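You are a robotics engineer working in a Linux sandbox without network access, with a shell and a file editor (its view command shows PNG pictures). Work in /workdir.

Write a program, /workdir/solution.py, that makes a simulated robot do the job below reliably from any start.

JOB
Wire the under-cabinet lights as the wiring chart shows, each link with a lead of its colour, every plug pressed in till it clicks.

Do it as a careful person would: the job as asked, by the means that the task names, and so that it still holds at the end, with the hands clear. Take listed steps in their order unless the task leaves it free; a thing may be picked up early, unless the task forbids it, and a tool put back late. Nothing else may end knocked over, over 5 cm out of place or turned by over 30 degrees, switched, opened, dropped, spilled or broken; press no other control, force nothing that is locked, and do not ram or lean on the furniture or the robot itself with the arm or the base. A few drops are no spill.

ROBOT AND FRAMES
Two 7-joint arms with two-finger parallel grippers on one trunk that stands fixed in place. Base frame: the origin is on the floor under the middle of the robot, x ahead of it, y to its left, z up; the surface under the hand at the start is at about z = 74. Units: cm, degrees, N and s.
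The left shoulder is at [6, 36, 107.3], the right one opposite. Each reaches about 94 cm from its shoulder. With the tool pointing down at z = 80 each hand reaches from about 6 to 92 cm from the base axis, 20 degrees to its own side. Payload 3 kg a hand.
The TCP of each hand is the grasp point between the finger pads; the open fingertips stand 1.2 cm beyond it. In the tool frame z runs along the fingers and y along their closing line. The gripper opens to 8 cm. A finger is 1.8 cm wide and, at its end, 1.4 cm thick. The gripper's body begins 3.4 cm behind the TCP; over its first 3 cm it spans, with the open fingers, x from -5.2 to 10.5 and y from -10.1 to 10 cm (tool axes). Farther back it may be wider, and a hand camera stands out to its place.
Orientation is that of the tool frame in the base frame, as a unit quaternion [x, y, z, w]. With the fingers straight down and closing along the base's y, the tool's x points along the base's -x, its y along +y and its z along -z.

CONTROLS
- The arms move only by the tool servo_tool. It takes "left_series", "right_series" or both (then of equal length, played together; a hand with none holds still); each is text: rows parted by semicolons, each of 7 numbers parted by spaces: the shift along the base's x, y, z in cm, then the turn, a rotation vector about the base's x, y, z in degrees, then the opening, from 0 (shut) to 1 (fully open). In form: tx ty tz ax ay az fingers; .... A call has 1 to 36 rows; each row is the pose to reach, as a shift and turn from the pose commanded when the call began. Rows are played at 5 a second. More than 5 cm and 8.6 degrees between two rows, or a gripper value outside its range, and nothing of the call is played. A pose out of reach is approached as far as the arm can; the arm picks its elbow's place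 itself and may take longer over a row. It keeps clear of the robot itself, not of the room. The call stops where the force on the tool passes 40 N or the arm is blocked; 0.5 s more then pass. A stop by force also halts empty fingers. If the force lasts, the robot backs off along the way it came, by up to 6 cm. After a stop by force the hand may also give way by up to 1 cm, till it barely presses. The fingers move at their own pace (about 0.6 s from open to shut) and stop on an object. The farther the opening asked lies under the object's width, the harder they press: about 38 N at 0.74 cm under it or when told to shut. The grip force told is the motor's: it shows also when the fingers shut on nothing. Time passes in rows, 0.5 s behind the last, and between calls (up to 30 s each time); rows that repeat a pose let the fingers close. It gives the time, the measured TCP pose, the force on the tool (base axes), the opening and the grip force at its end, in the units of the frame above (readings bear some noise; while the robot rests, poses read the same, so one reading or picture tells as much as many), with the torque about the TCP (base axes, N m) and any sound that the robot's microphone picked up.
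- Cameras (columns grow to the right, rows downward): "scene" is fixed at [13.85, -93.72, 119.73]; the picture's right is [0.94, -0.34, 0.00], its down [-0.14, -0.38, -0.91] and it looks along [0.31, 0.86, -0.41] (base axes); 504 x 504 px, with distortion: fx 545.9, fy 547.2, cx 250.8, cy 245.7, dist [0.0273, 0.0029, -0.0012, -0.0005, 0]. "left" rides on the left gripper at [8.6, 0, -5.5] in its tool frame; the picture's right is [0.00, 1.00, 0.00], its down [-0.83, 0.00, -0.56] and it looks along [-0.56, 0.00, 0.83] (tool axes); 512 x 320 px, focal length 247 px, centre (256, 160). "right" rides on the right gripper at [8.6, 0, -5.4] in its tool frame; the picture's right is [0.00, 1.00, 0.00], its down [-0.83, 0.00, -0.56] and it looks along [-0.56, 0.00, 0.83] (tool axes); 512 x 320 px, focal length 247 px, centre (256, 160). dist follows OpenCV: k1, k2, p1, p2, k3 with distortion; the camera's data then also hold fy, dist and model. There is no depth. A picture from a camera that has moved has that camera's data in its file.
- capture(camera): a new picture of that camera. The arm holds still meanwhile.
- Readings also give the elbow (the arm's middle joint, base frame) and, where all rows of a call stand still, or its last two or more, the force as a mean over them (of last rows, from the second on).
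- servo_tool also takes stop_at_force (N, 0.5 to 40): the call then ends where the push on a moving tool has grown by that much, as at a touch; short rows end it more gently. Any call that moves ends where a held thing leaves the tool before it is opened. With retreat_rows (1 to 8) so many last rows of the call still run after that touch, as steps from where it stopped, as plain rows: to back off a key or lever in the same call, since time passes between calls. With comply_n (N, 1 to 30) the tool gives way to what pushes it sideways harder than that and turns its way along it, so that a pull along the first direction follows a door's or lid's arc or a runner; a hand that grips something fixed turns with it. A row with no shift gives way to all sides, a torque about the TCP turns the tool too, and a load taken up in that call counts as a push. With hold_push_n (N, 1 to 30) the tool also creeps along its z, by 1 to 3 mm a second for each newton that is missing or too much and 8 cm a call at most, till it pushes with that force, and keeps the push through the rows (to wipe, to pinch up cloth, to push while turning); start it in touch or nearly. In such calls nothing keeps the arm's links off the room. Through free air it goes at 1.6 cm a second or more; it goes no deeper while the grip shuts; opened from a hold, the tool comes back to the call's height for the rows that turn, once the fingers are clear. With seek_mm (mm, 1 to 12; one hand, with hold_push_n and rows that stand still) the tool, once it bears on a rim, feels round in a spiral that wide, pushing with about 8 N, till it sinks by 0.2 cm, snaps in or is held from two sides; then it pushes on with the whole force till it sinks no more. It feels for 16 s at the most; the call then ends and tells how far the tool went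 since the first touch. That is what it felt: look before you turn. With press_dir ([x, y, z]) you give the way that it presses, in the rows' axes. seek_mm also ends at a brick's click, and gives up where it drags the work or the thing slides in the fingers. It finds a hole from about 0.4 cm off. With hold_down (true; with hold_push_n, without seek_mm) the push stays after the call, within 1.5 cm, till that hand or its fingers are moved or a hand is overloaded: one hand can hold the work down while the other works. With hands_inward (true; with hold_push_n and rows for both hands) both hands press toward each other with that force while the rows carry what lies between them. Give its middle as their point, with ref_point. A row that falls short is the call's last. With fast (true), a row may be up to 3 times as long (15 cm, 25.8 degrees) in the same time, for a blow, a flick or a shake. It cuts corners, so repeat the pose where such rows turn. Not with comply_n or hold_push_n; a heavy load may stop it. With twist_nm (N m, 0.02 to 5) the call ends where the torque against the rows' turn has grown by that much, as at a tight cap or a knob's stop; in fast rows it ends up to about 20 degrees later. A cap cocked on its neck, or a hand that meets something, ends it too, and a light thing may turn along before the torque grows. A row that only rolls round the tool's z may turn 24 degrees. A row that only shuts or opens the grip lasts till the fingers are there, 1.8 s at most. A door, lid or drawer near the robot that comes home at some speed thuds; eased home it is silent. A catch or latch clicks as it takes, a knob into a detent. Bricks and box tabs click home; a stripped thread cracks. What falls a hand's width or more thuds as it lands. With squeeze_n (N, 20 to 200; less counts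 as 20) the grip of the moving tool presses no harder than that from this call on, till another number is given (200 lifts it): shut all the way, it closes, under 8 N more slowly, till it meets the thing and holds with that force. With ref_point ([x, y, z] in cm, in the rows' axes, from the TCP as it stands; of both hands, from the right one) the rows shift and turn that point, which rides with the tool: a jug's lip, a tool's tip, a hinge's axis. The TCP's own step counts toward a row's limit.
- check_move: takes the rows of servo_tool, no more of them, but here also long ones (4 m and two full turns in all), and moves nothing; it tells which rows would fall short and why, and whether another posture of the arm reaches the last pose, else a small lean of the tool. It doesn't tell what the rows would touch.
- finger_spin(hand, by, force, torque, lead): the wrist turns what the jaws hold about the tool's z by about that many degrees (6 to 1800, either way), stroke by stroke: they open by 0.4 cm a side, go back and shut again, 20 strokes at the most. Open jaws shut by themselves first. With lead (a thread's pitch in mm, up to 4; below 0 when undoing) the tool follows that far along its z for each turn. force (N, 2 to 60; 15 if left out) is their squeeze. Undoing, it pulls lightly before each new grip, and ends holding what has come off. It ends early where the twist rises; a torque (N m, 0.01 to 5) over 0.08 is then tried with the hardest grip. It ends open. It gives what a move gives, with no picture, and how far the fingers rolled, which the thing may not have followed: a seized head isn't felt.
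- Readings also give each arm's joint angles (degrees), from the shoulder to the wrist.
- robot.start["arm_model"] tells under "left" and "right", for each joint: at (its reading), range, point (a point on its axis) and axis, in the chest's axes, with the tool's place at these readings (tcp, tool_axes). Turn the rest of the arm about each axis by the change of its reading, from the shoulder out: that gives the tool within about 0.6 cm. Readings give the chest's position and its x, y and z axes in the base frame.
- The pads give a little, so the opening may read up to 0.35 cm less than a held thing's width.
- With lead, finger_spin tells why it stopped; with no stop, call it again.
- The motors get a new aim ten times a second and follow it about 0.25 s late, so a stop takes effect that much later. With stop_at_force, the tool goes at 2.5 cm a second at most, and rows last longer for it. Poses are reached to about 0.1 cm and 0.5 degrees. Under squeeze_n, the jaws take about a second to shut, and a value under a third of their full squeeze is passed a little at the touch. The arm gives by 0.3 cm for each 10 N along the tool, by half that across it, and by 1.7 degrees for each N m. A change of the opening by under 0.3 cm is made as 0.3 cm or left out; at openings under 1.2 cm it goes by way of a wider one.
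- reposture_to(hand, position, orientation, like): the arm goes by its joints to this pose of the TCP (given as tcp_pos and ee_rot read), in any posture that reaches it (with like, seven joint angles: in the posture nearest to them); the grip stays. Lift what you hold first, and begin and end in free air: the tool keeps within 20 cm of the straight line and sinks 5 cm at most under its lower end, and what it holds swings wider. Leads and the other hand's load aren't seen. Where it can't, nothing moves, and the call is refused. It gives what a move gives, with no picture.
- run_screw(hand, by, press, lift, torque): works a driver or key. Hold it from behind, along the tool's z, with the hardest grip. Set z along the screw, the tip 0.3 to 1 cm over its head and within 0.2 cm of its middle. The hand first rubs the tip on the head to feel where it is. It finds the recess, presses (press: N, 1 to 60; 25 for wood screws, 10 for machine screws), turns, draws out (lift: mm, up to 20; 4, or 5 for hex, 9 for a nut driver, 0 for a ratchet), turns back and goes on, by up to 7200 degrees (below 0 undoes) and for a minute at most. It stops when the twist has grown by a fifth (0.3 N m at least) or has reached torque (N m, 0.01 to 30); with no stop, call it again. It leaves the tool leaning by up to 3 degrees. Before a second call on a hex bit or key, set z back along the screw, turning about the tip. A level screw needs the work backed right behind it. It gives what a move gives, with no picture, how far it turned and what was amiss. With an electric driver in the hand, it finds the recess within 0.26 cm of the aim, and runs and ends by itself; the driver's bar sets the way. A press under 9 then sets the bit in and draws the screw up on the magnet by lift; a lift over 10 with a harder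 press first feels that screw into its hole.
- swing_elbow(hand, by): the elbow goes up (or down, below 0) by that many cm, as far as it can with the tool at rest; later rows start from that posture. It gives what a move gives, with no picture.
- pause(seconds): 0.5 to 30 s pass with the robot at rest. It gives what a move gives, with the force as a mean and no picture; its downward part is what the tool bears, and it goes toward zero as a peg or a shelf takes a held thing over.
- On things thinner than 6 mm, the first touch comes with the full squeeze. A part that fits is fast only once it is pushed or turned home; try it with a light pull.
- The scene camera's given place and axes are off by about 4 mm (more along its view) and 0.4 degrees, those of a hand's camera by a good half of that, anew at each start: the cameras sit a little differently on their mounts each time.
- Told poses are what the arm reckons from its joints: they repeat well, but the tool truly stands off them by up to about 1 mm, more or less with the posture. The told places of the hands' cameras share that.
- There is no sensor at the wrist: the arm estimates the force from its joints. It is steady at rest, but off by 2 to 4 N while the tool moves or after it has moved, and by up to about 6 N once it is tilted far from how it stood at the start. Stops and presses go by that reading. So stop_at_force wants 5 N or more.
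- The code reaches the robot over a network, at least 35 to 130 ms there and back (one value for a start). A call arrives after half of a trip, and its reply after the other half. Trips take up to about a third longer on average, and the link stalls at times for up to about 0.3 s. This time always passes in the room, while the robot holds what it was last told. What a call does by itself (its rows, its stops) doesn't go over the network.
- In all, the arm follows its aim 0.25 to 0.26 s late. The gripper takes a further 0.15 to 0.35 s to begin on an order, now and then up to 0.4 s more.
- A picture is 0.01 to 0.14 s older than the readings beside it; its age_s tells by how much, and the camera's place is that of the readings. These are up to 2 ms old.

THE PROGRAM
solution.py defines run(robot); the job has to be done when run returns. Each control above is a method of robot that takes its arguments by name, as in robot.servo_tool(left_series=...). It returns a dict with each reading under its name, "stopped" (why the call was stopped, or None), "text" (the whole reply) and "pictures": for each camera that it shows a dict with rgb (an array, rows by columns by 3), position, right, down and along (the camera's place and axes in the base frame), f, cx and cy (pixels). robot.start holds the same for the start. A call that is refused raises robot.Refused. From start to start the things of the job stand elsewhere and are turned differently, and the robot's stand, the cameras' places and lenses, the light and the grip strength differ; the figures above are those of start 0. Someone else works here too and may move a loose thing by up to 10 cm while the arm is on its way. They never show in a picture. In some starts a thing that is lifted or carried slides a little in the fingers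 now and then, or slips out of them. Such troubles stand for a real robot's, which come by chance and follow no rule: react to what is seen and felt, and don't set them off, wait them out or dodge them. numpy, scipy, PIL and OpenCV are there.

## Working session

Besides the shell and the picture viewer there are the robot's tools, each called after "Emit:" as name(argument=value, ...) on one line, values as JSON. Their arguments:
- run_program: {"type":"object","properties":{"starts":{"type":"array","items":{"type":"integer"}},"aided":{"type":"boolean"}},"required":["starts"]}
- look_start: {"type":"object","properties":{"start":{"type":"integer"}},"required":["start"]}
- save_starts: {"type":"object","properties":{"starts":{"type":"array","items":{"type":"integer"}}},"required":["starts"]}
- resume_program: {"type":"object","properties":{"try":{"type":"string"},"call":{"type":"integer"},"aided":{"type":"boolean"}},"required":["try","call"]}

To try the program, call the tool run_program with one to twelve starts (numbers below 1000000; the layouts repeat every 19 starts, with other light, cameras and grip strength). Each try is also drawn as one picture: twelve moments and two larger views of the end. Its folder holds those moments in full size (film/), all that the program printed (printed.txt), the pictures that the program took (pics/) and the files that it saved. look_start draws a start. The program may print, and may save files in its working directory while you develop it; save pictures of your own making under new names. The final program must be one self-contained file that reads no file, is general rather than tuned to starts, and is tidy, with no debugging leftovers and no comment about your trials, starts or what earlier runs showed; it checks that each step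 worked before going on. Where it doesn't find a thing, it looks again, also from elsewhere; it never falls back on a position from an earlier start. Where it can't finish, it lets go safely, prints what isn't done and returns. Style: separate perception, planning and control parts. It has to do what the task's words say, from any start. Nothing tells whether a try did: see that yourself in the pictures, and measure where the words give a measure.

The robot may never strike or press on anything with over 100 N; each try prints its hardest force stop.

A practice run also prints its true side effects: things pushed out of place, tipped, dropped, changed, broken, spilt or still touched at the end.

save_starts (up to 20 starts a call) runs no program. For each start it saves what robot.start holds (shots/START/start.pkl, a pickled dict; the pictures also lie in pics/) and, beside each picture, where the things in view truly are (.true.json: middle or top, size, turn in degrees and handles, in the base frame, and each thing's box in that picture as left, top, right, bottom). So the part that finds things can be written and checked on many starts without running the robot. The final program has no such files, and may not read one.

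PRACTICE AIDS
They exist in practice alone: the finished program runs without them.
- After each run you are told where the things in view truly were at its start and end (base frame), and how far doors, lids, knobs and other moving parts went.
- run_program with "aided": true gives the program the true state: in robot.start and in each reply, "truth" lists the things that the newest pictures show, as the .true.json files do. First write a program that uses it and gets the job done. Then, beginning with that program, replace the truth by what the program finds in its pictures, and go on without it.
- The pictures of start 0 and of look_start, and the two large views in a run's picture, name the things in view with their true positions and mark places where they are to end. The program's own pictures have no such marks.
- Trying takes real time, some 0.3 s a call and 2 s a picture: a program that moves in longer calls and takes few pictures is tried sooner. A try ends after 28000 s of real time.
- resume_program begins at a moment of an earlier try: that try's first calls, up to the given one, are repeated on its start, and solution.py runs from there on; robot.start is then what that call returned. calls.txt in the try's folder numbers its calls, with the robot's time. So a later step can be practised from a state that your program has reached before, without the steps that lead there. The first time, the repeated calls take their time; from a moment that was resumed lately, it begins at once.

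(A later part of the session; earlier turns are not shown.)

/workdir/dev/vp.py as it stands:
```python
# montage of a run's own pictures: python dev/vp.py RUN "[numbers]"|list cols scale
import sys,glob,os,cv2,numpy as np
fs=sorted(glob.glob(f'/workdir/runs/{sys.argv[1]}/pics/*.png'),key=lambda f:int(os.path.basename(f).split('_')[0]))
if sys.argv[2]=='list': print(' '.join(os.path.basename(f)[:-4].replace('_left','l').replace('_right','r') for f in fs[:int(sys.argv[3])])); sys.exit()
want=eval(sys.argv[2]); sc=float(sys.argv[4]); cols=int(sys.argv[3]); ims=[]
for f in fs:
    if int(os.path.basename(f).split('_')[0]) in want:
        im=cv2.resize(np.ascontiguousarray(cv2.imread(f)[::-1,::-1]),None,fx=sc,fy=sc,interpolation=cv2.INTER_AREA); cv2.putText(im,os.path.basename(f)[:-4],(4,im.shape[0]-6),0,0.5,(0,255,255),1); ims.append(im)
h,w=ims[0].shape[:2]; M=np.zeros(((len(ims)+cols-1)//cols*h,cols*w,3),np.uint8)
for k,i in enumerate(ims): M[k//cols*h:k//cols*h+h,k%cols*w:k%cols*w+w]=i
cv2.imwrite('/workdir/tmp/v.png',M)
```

View /workdir/tmp/v1.png

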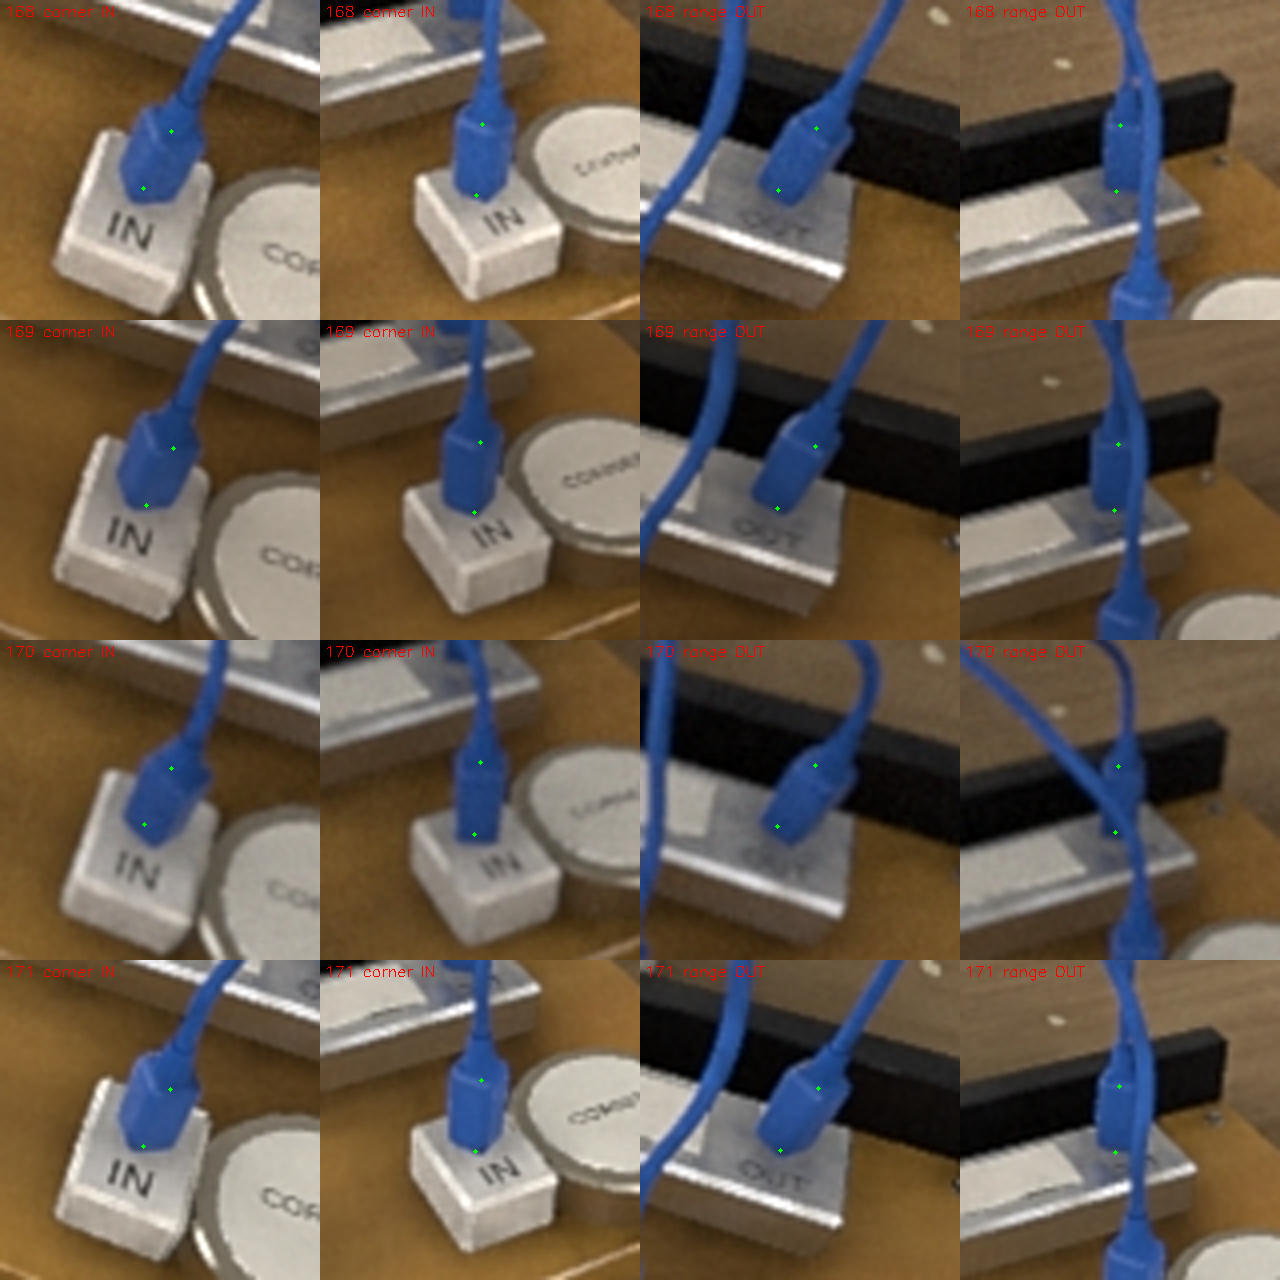

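View /workdir/tmp/v2.png

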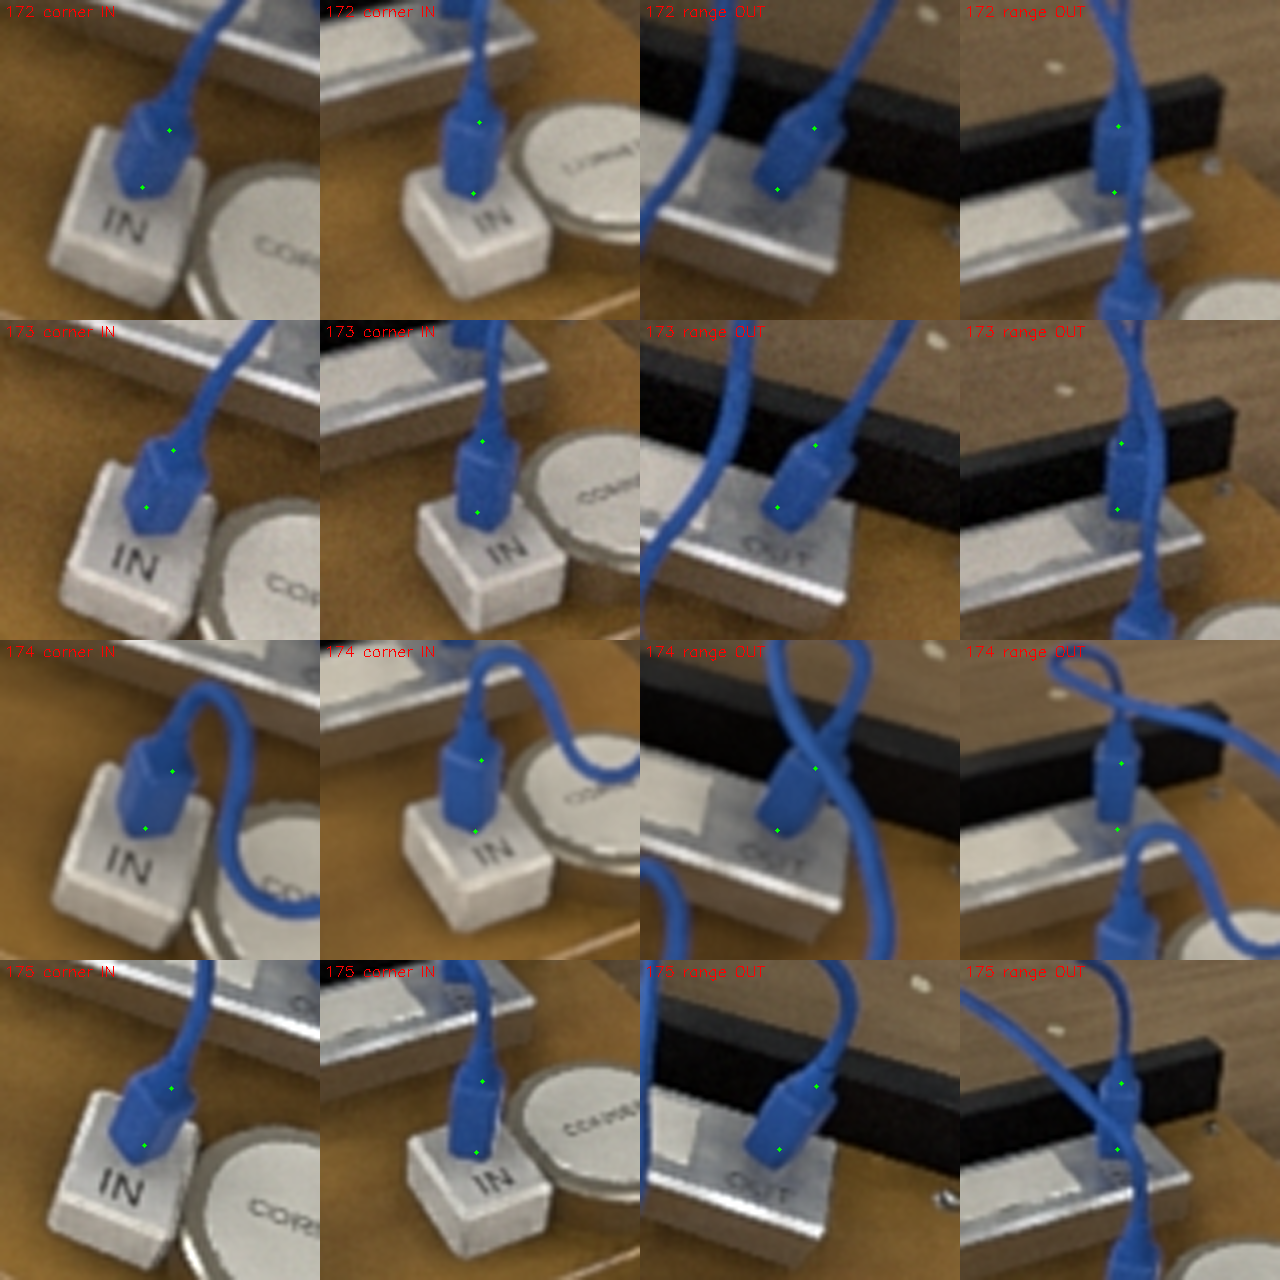

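View /workdir/tmp/v3.png

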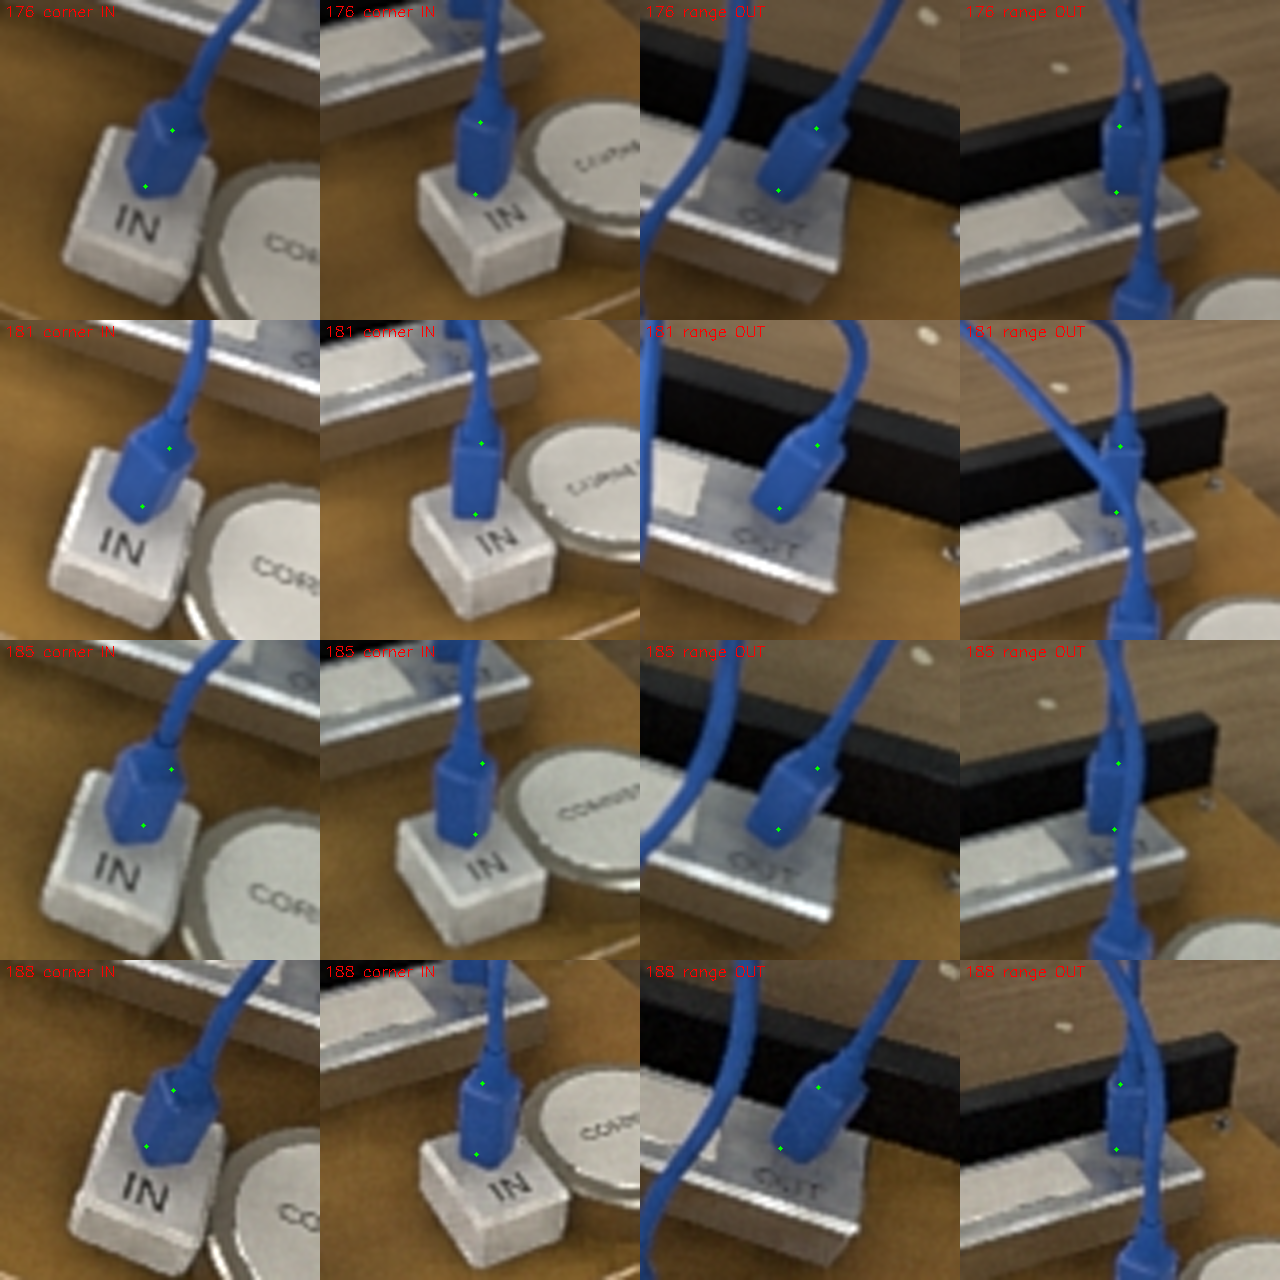

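View /workdir/tmp/v4.png

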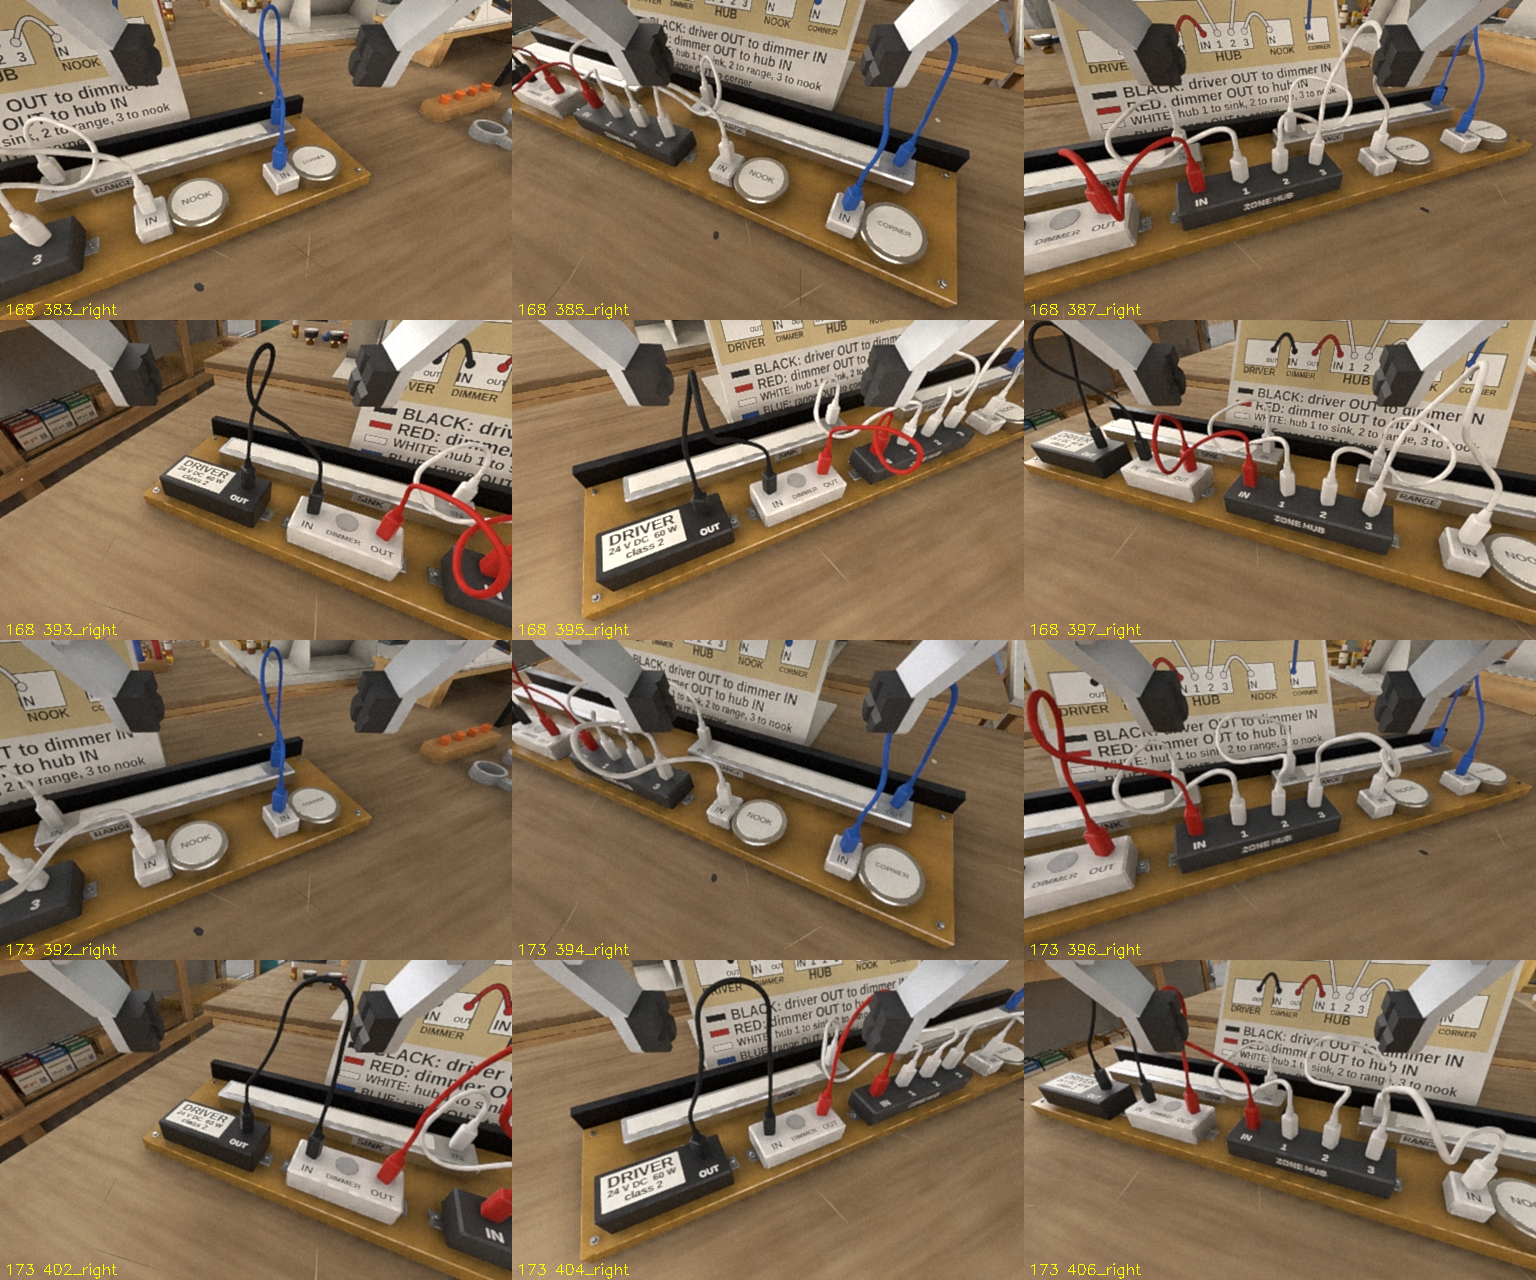

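```bash
cd /workdir; python dev/vp.py 057_start174 list 400 | tr ' ' '\n' | tail -n 92 | tr '\n' ' '; echo; python dev/vp.py 057_start181 list 400
```

```text
013r 015r 017r 025l 033l 036l 038l 045l 073l 076l 078l 080l 088r 113l 135l 137l 139l 141l 148r 179r 201r 203r 205r 207r 214l 235r 256l 258l 260l 262l 267l 287l 307l 309l 311l 313l 319l 341r 352r 354r 360l 362l 377r 387r 389r 396l 398l 411l 423r 425r 431l 433l 440r 442r 444r 446r 466r 468r 474l 476l 482r 484r 486r 493l 496l 498l 504l 506l 508l 510l 515l 536r 538r 540r 542r 565r 567r 569r 576l 578l 580l 588r 590r 592r 594r 599r 618r 620r 622r 629l 631l 633l 
000_scene 000l 000r 004r 009r 012r 014r 016r 019r 026l 034l 036l 039l 046l 060r 063r 071l 073l 084r 108r 110r 113r 115r 121r 148l 170l 172l 174l 176l 183r 209r 230l 232l 234l 236l 242l 267r 274r 276r 282l 284l 289l 314l 316l 318l 321l 326l 350r 370r 372r 374r 376r 382l 409r 428r 430r 432r 434r 439r 458r 460r 462r 469l 471l 473l
```

```bash
cd /workdir; python dev/vp.py 057_start174 "[341,352,377,389,411,425,442,446,482,486,506,515,538,542,567,590,594,599]" 3 0.9; cp tmp/v.png tmp/v1.png; python dev/vp.py 057_start181 "[36,46,60,63,84,267,274,282,289]" 3 0.9
```

```text
(no output)
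```

View /workdir/tmp/v1.png

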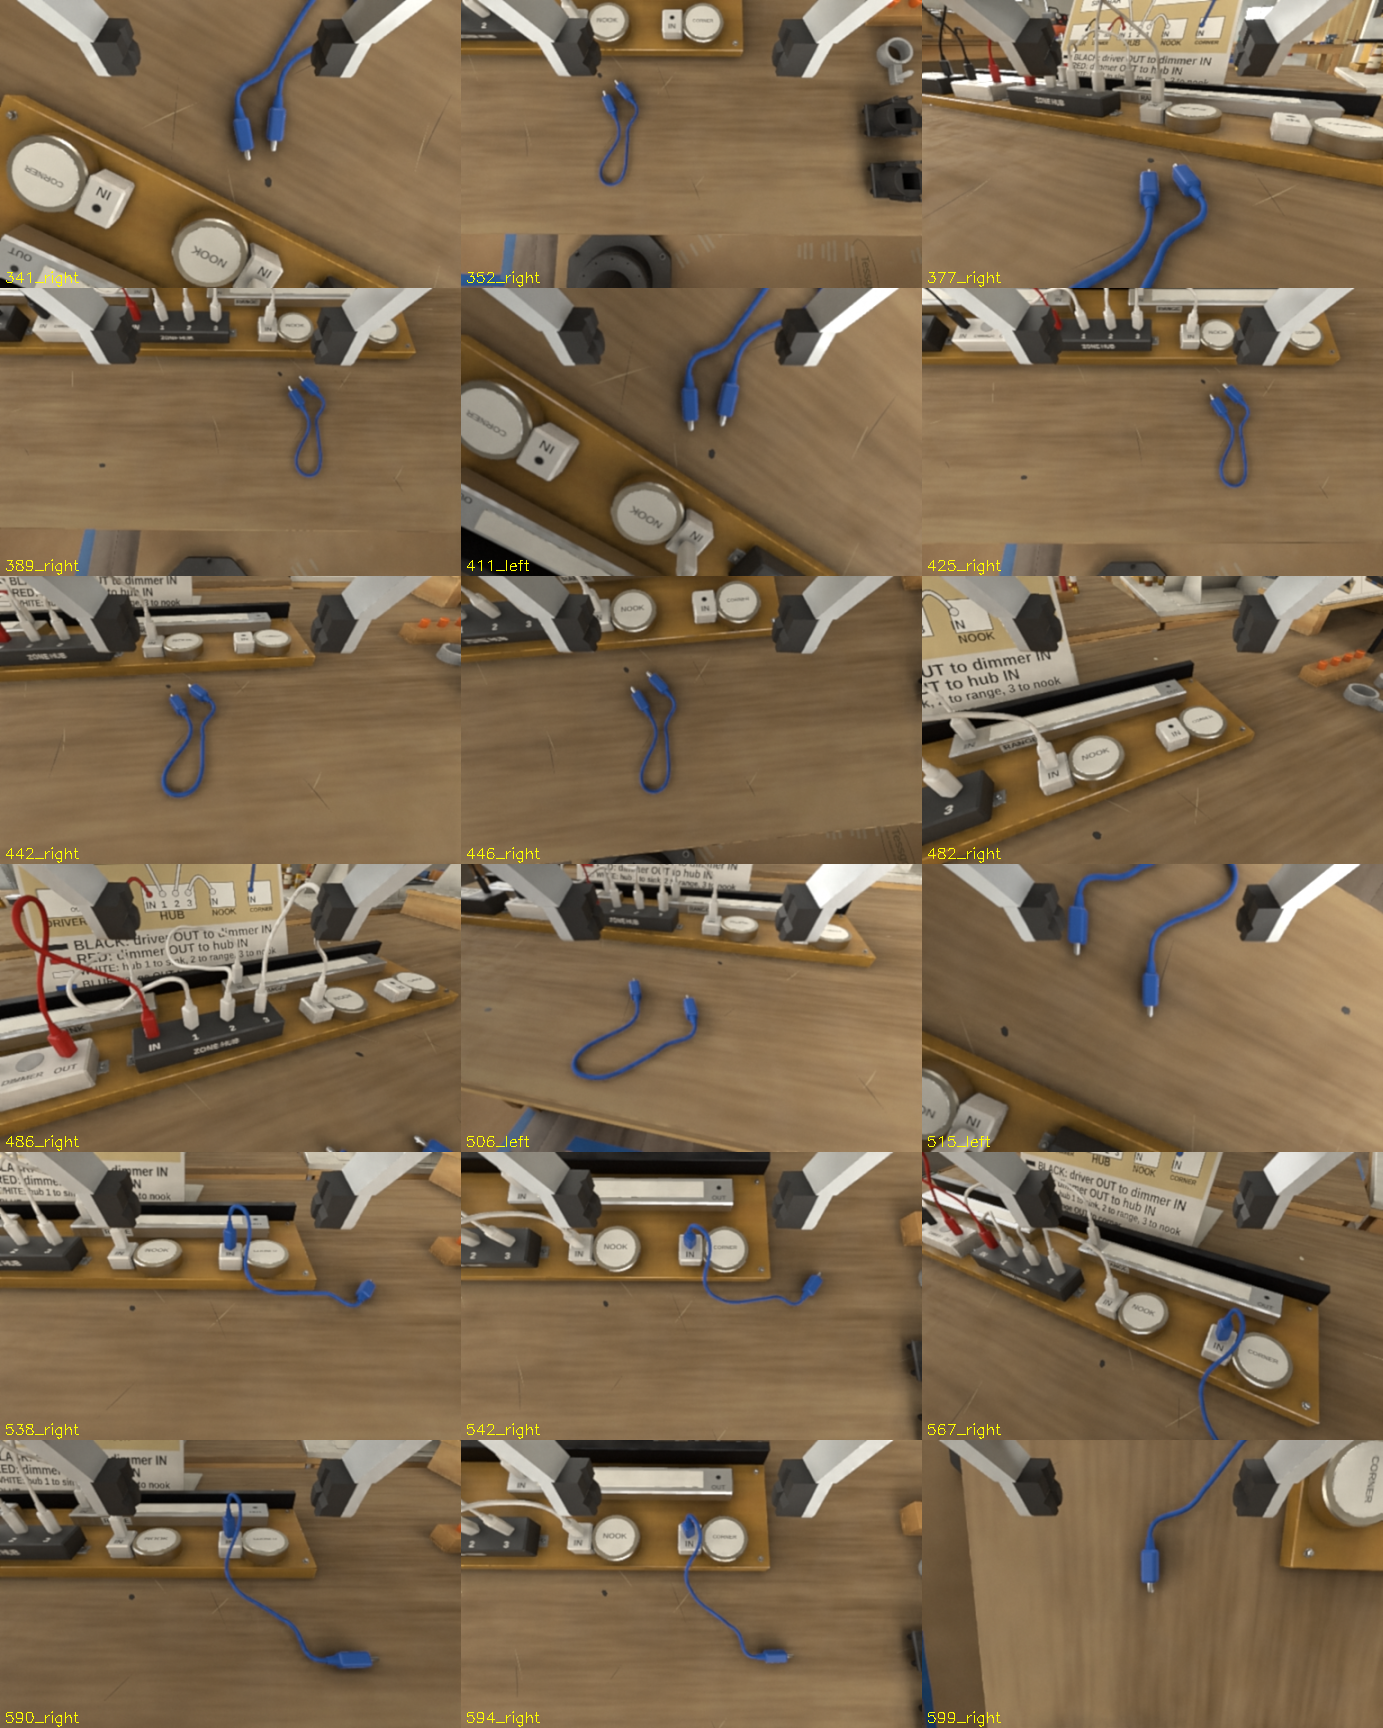

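View /workdir/tmp/v.png

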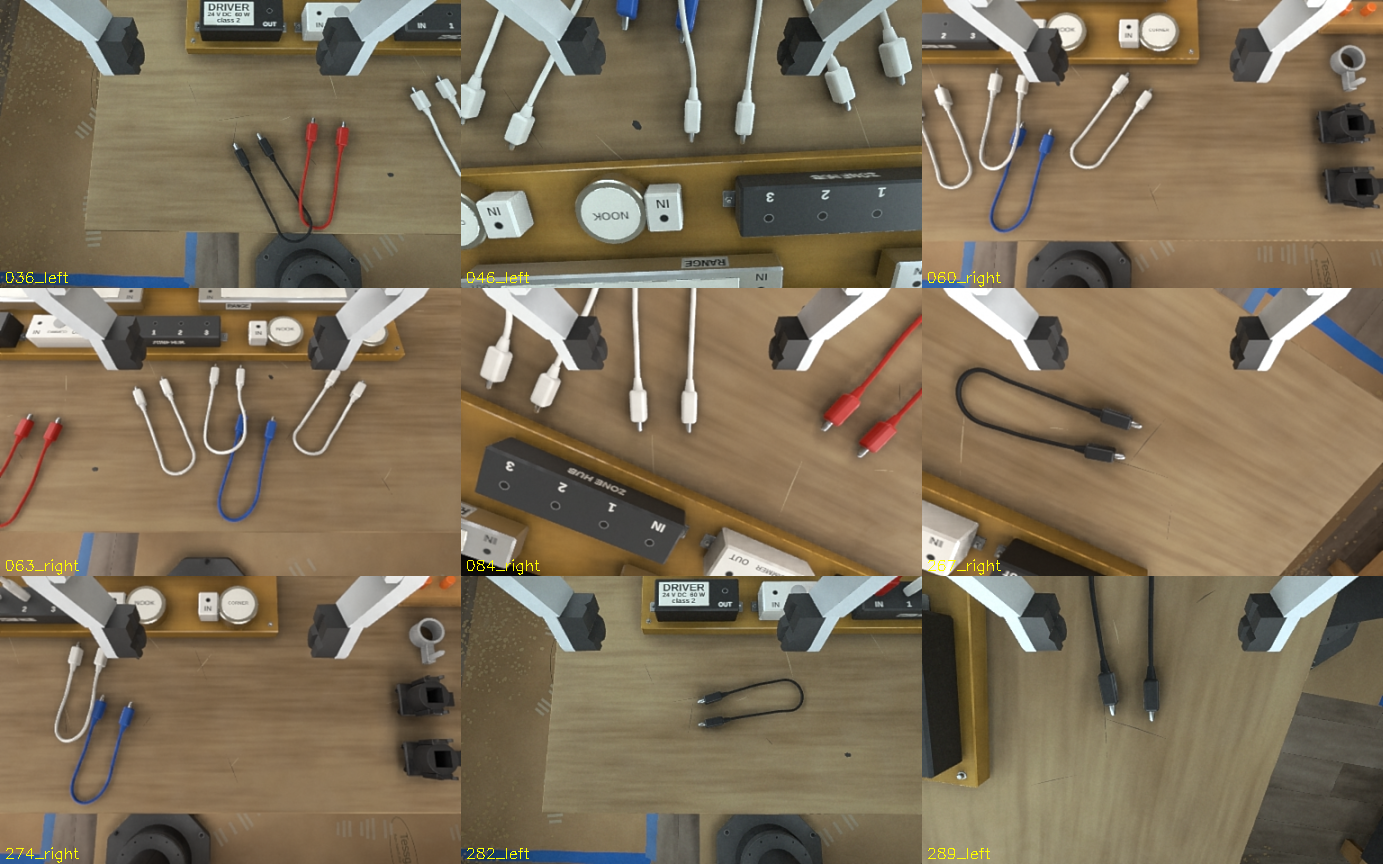

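```bash
cd /workdir; for d in runs/056_start* runs/057_start*; do cmp -s solution.py $d/solution.py || echo "differs: $d"; done; ls -d runs/056_start* runs/057_start* | wc -l; python -c "import ast;ast.parse(open('solution.py').read());print('parses')"; grep -n "^import\|^from" solution.py; grep -nci "truth\|open(\|pickle\|dev_\|note(" solution.py; grep -n "print(" solution.py
```

```text
24
parses
6:import itertools
7:import re
8:from dataclasses import dataclass
10:import cv2
11:import numpy as np
12:from scipy import ndimage
13:from scipy.optimize import least_squares
14:from scipy.spatial.transform import Rotation
0
1741:            print(f"The {colour} link needs another try: {setback}.")
1755:            print(setback)
1760:                print(setback)
1762:            print(f"Not done: the {colour} link between {first} and {second}.")
```

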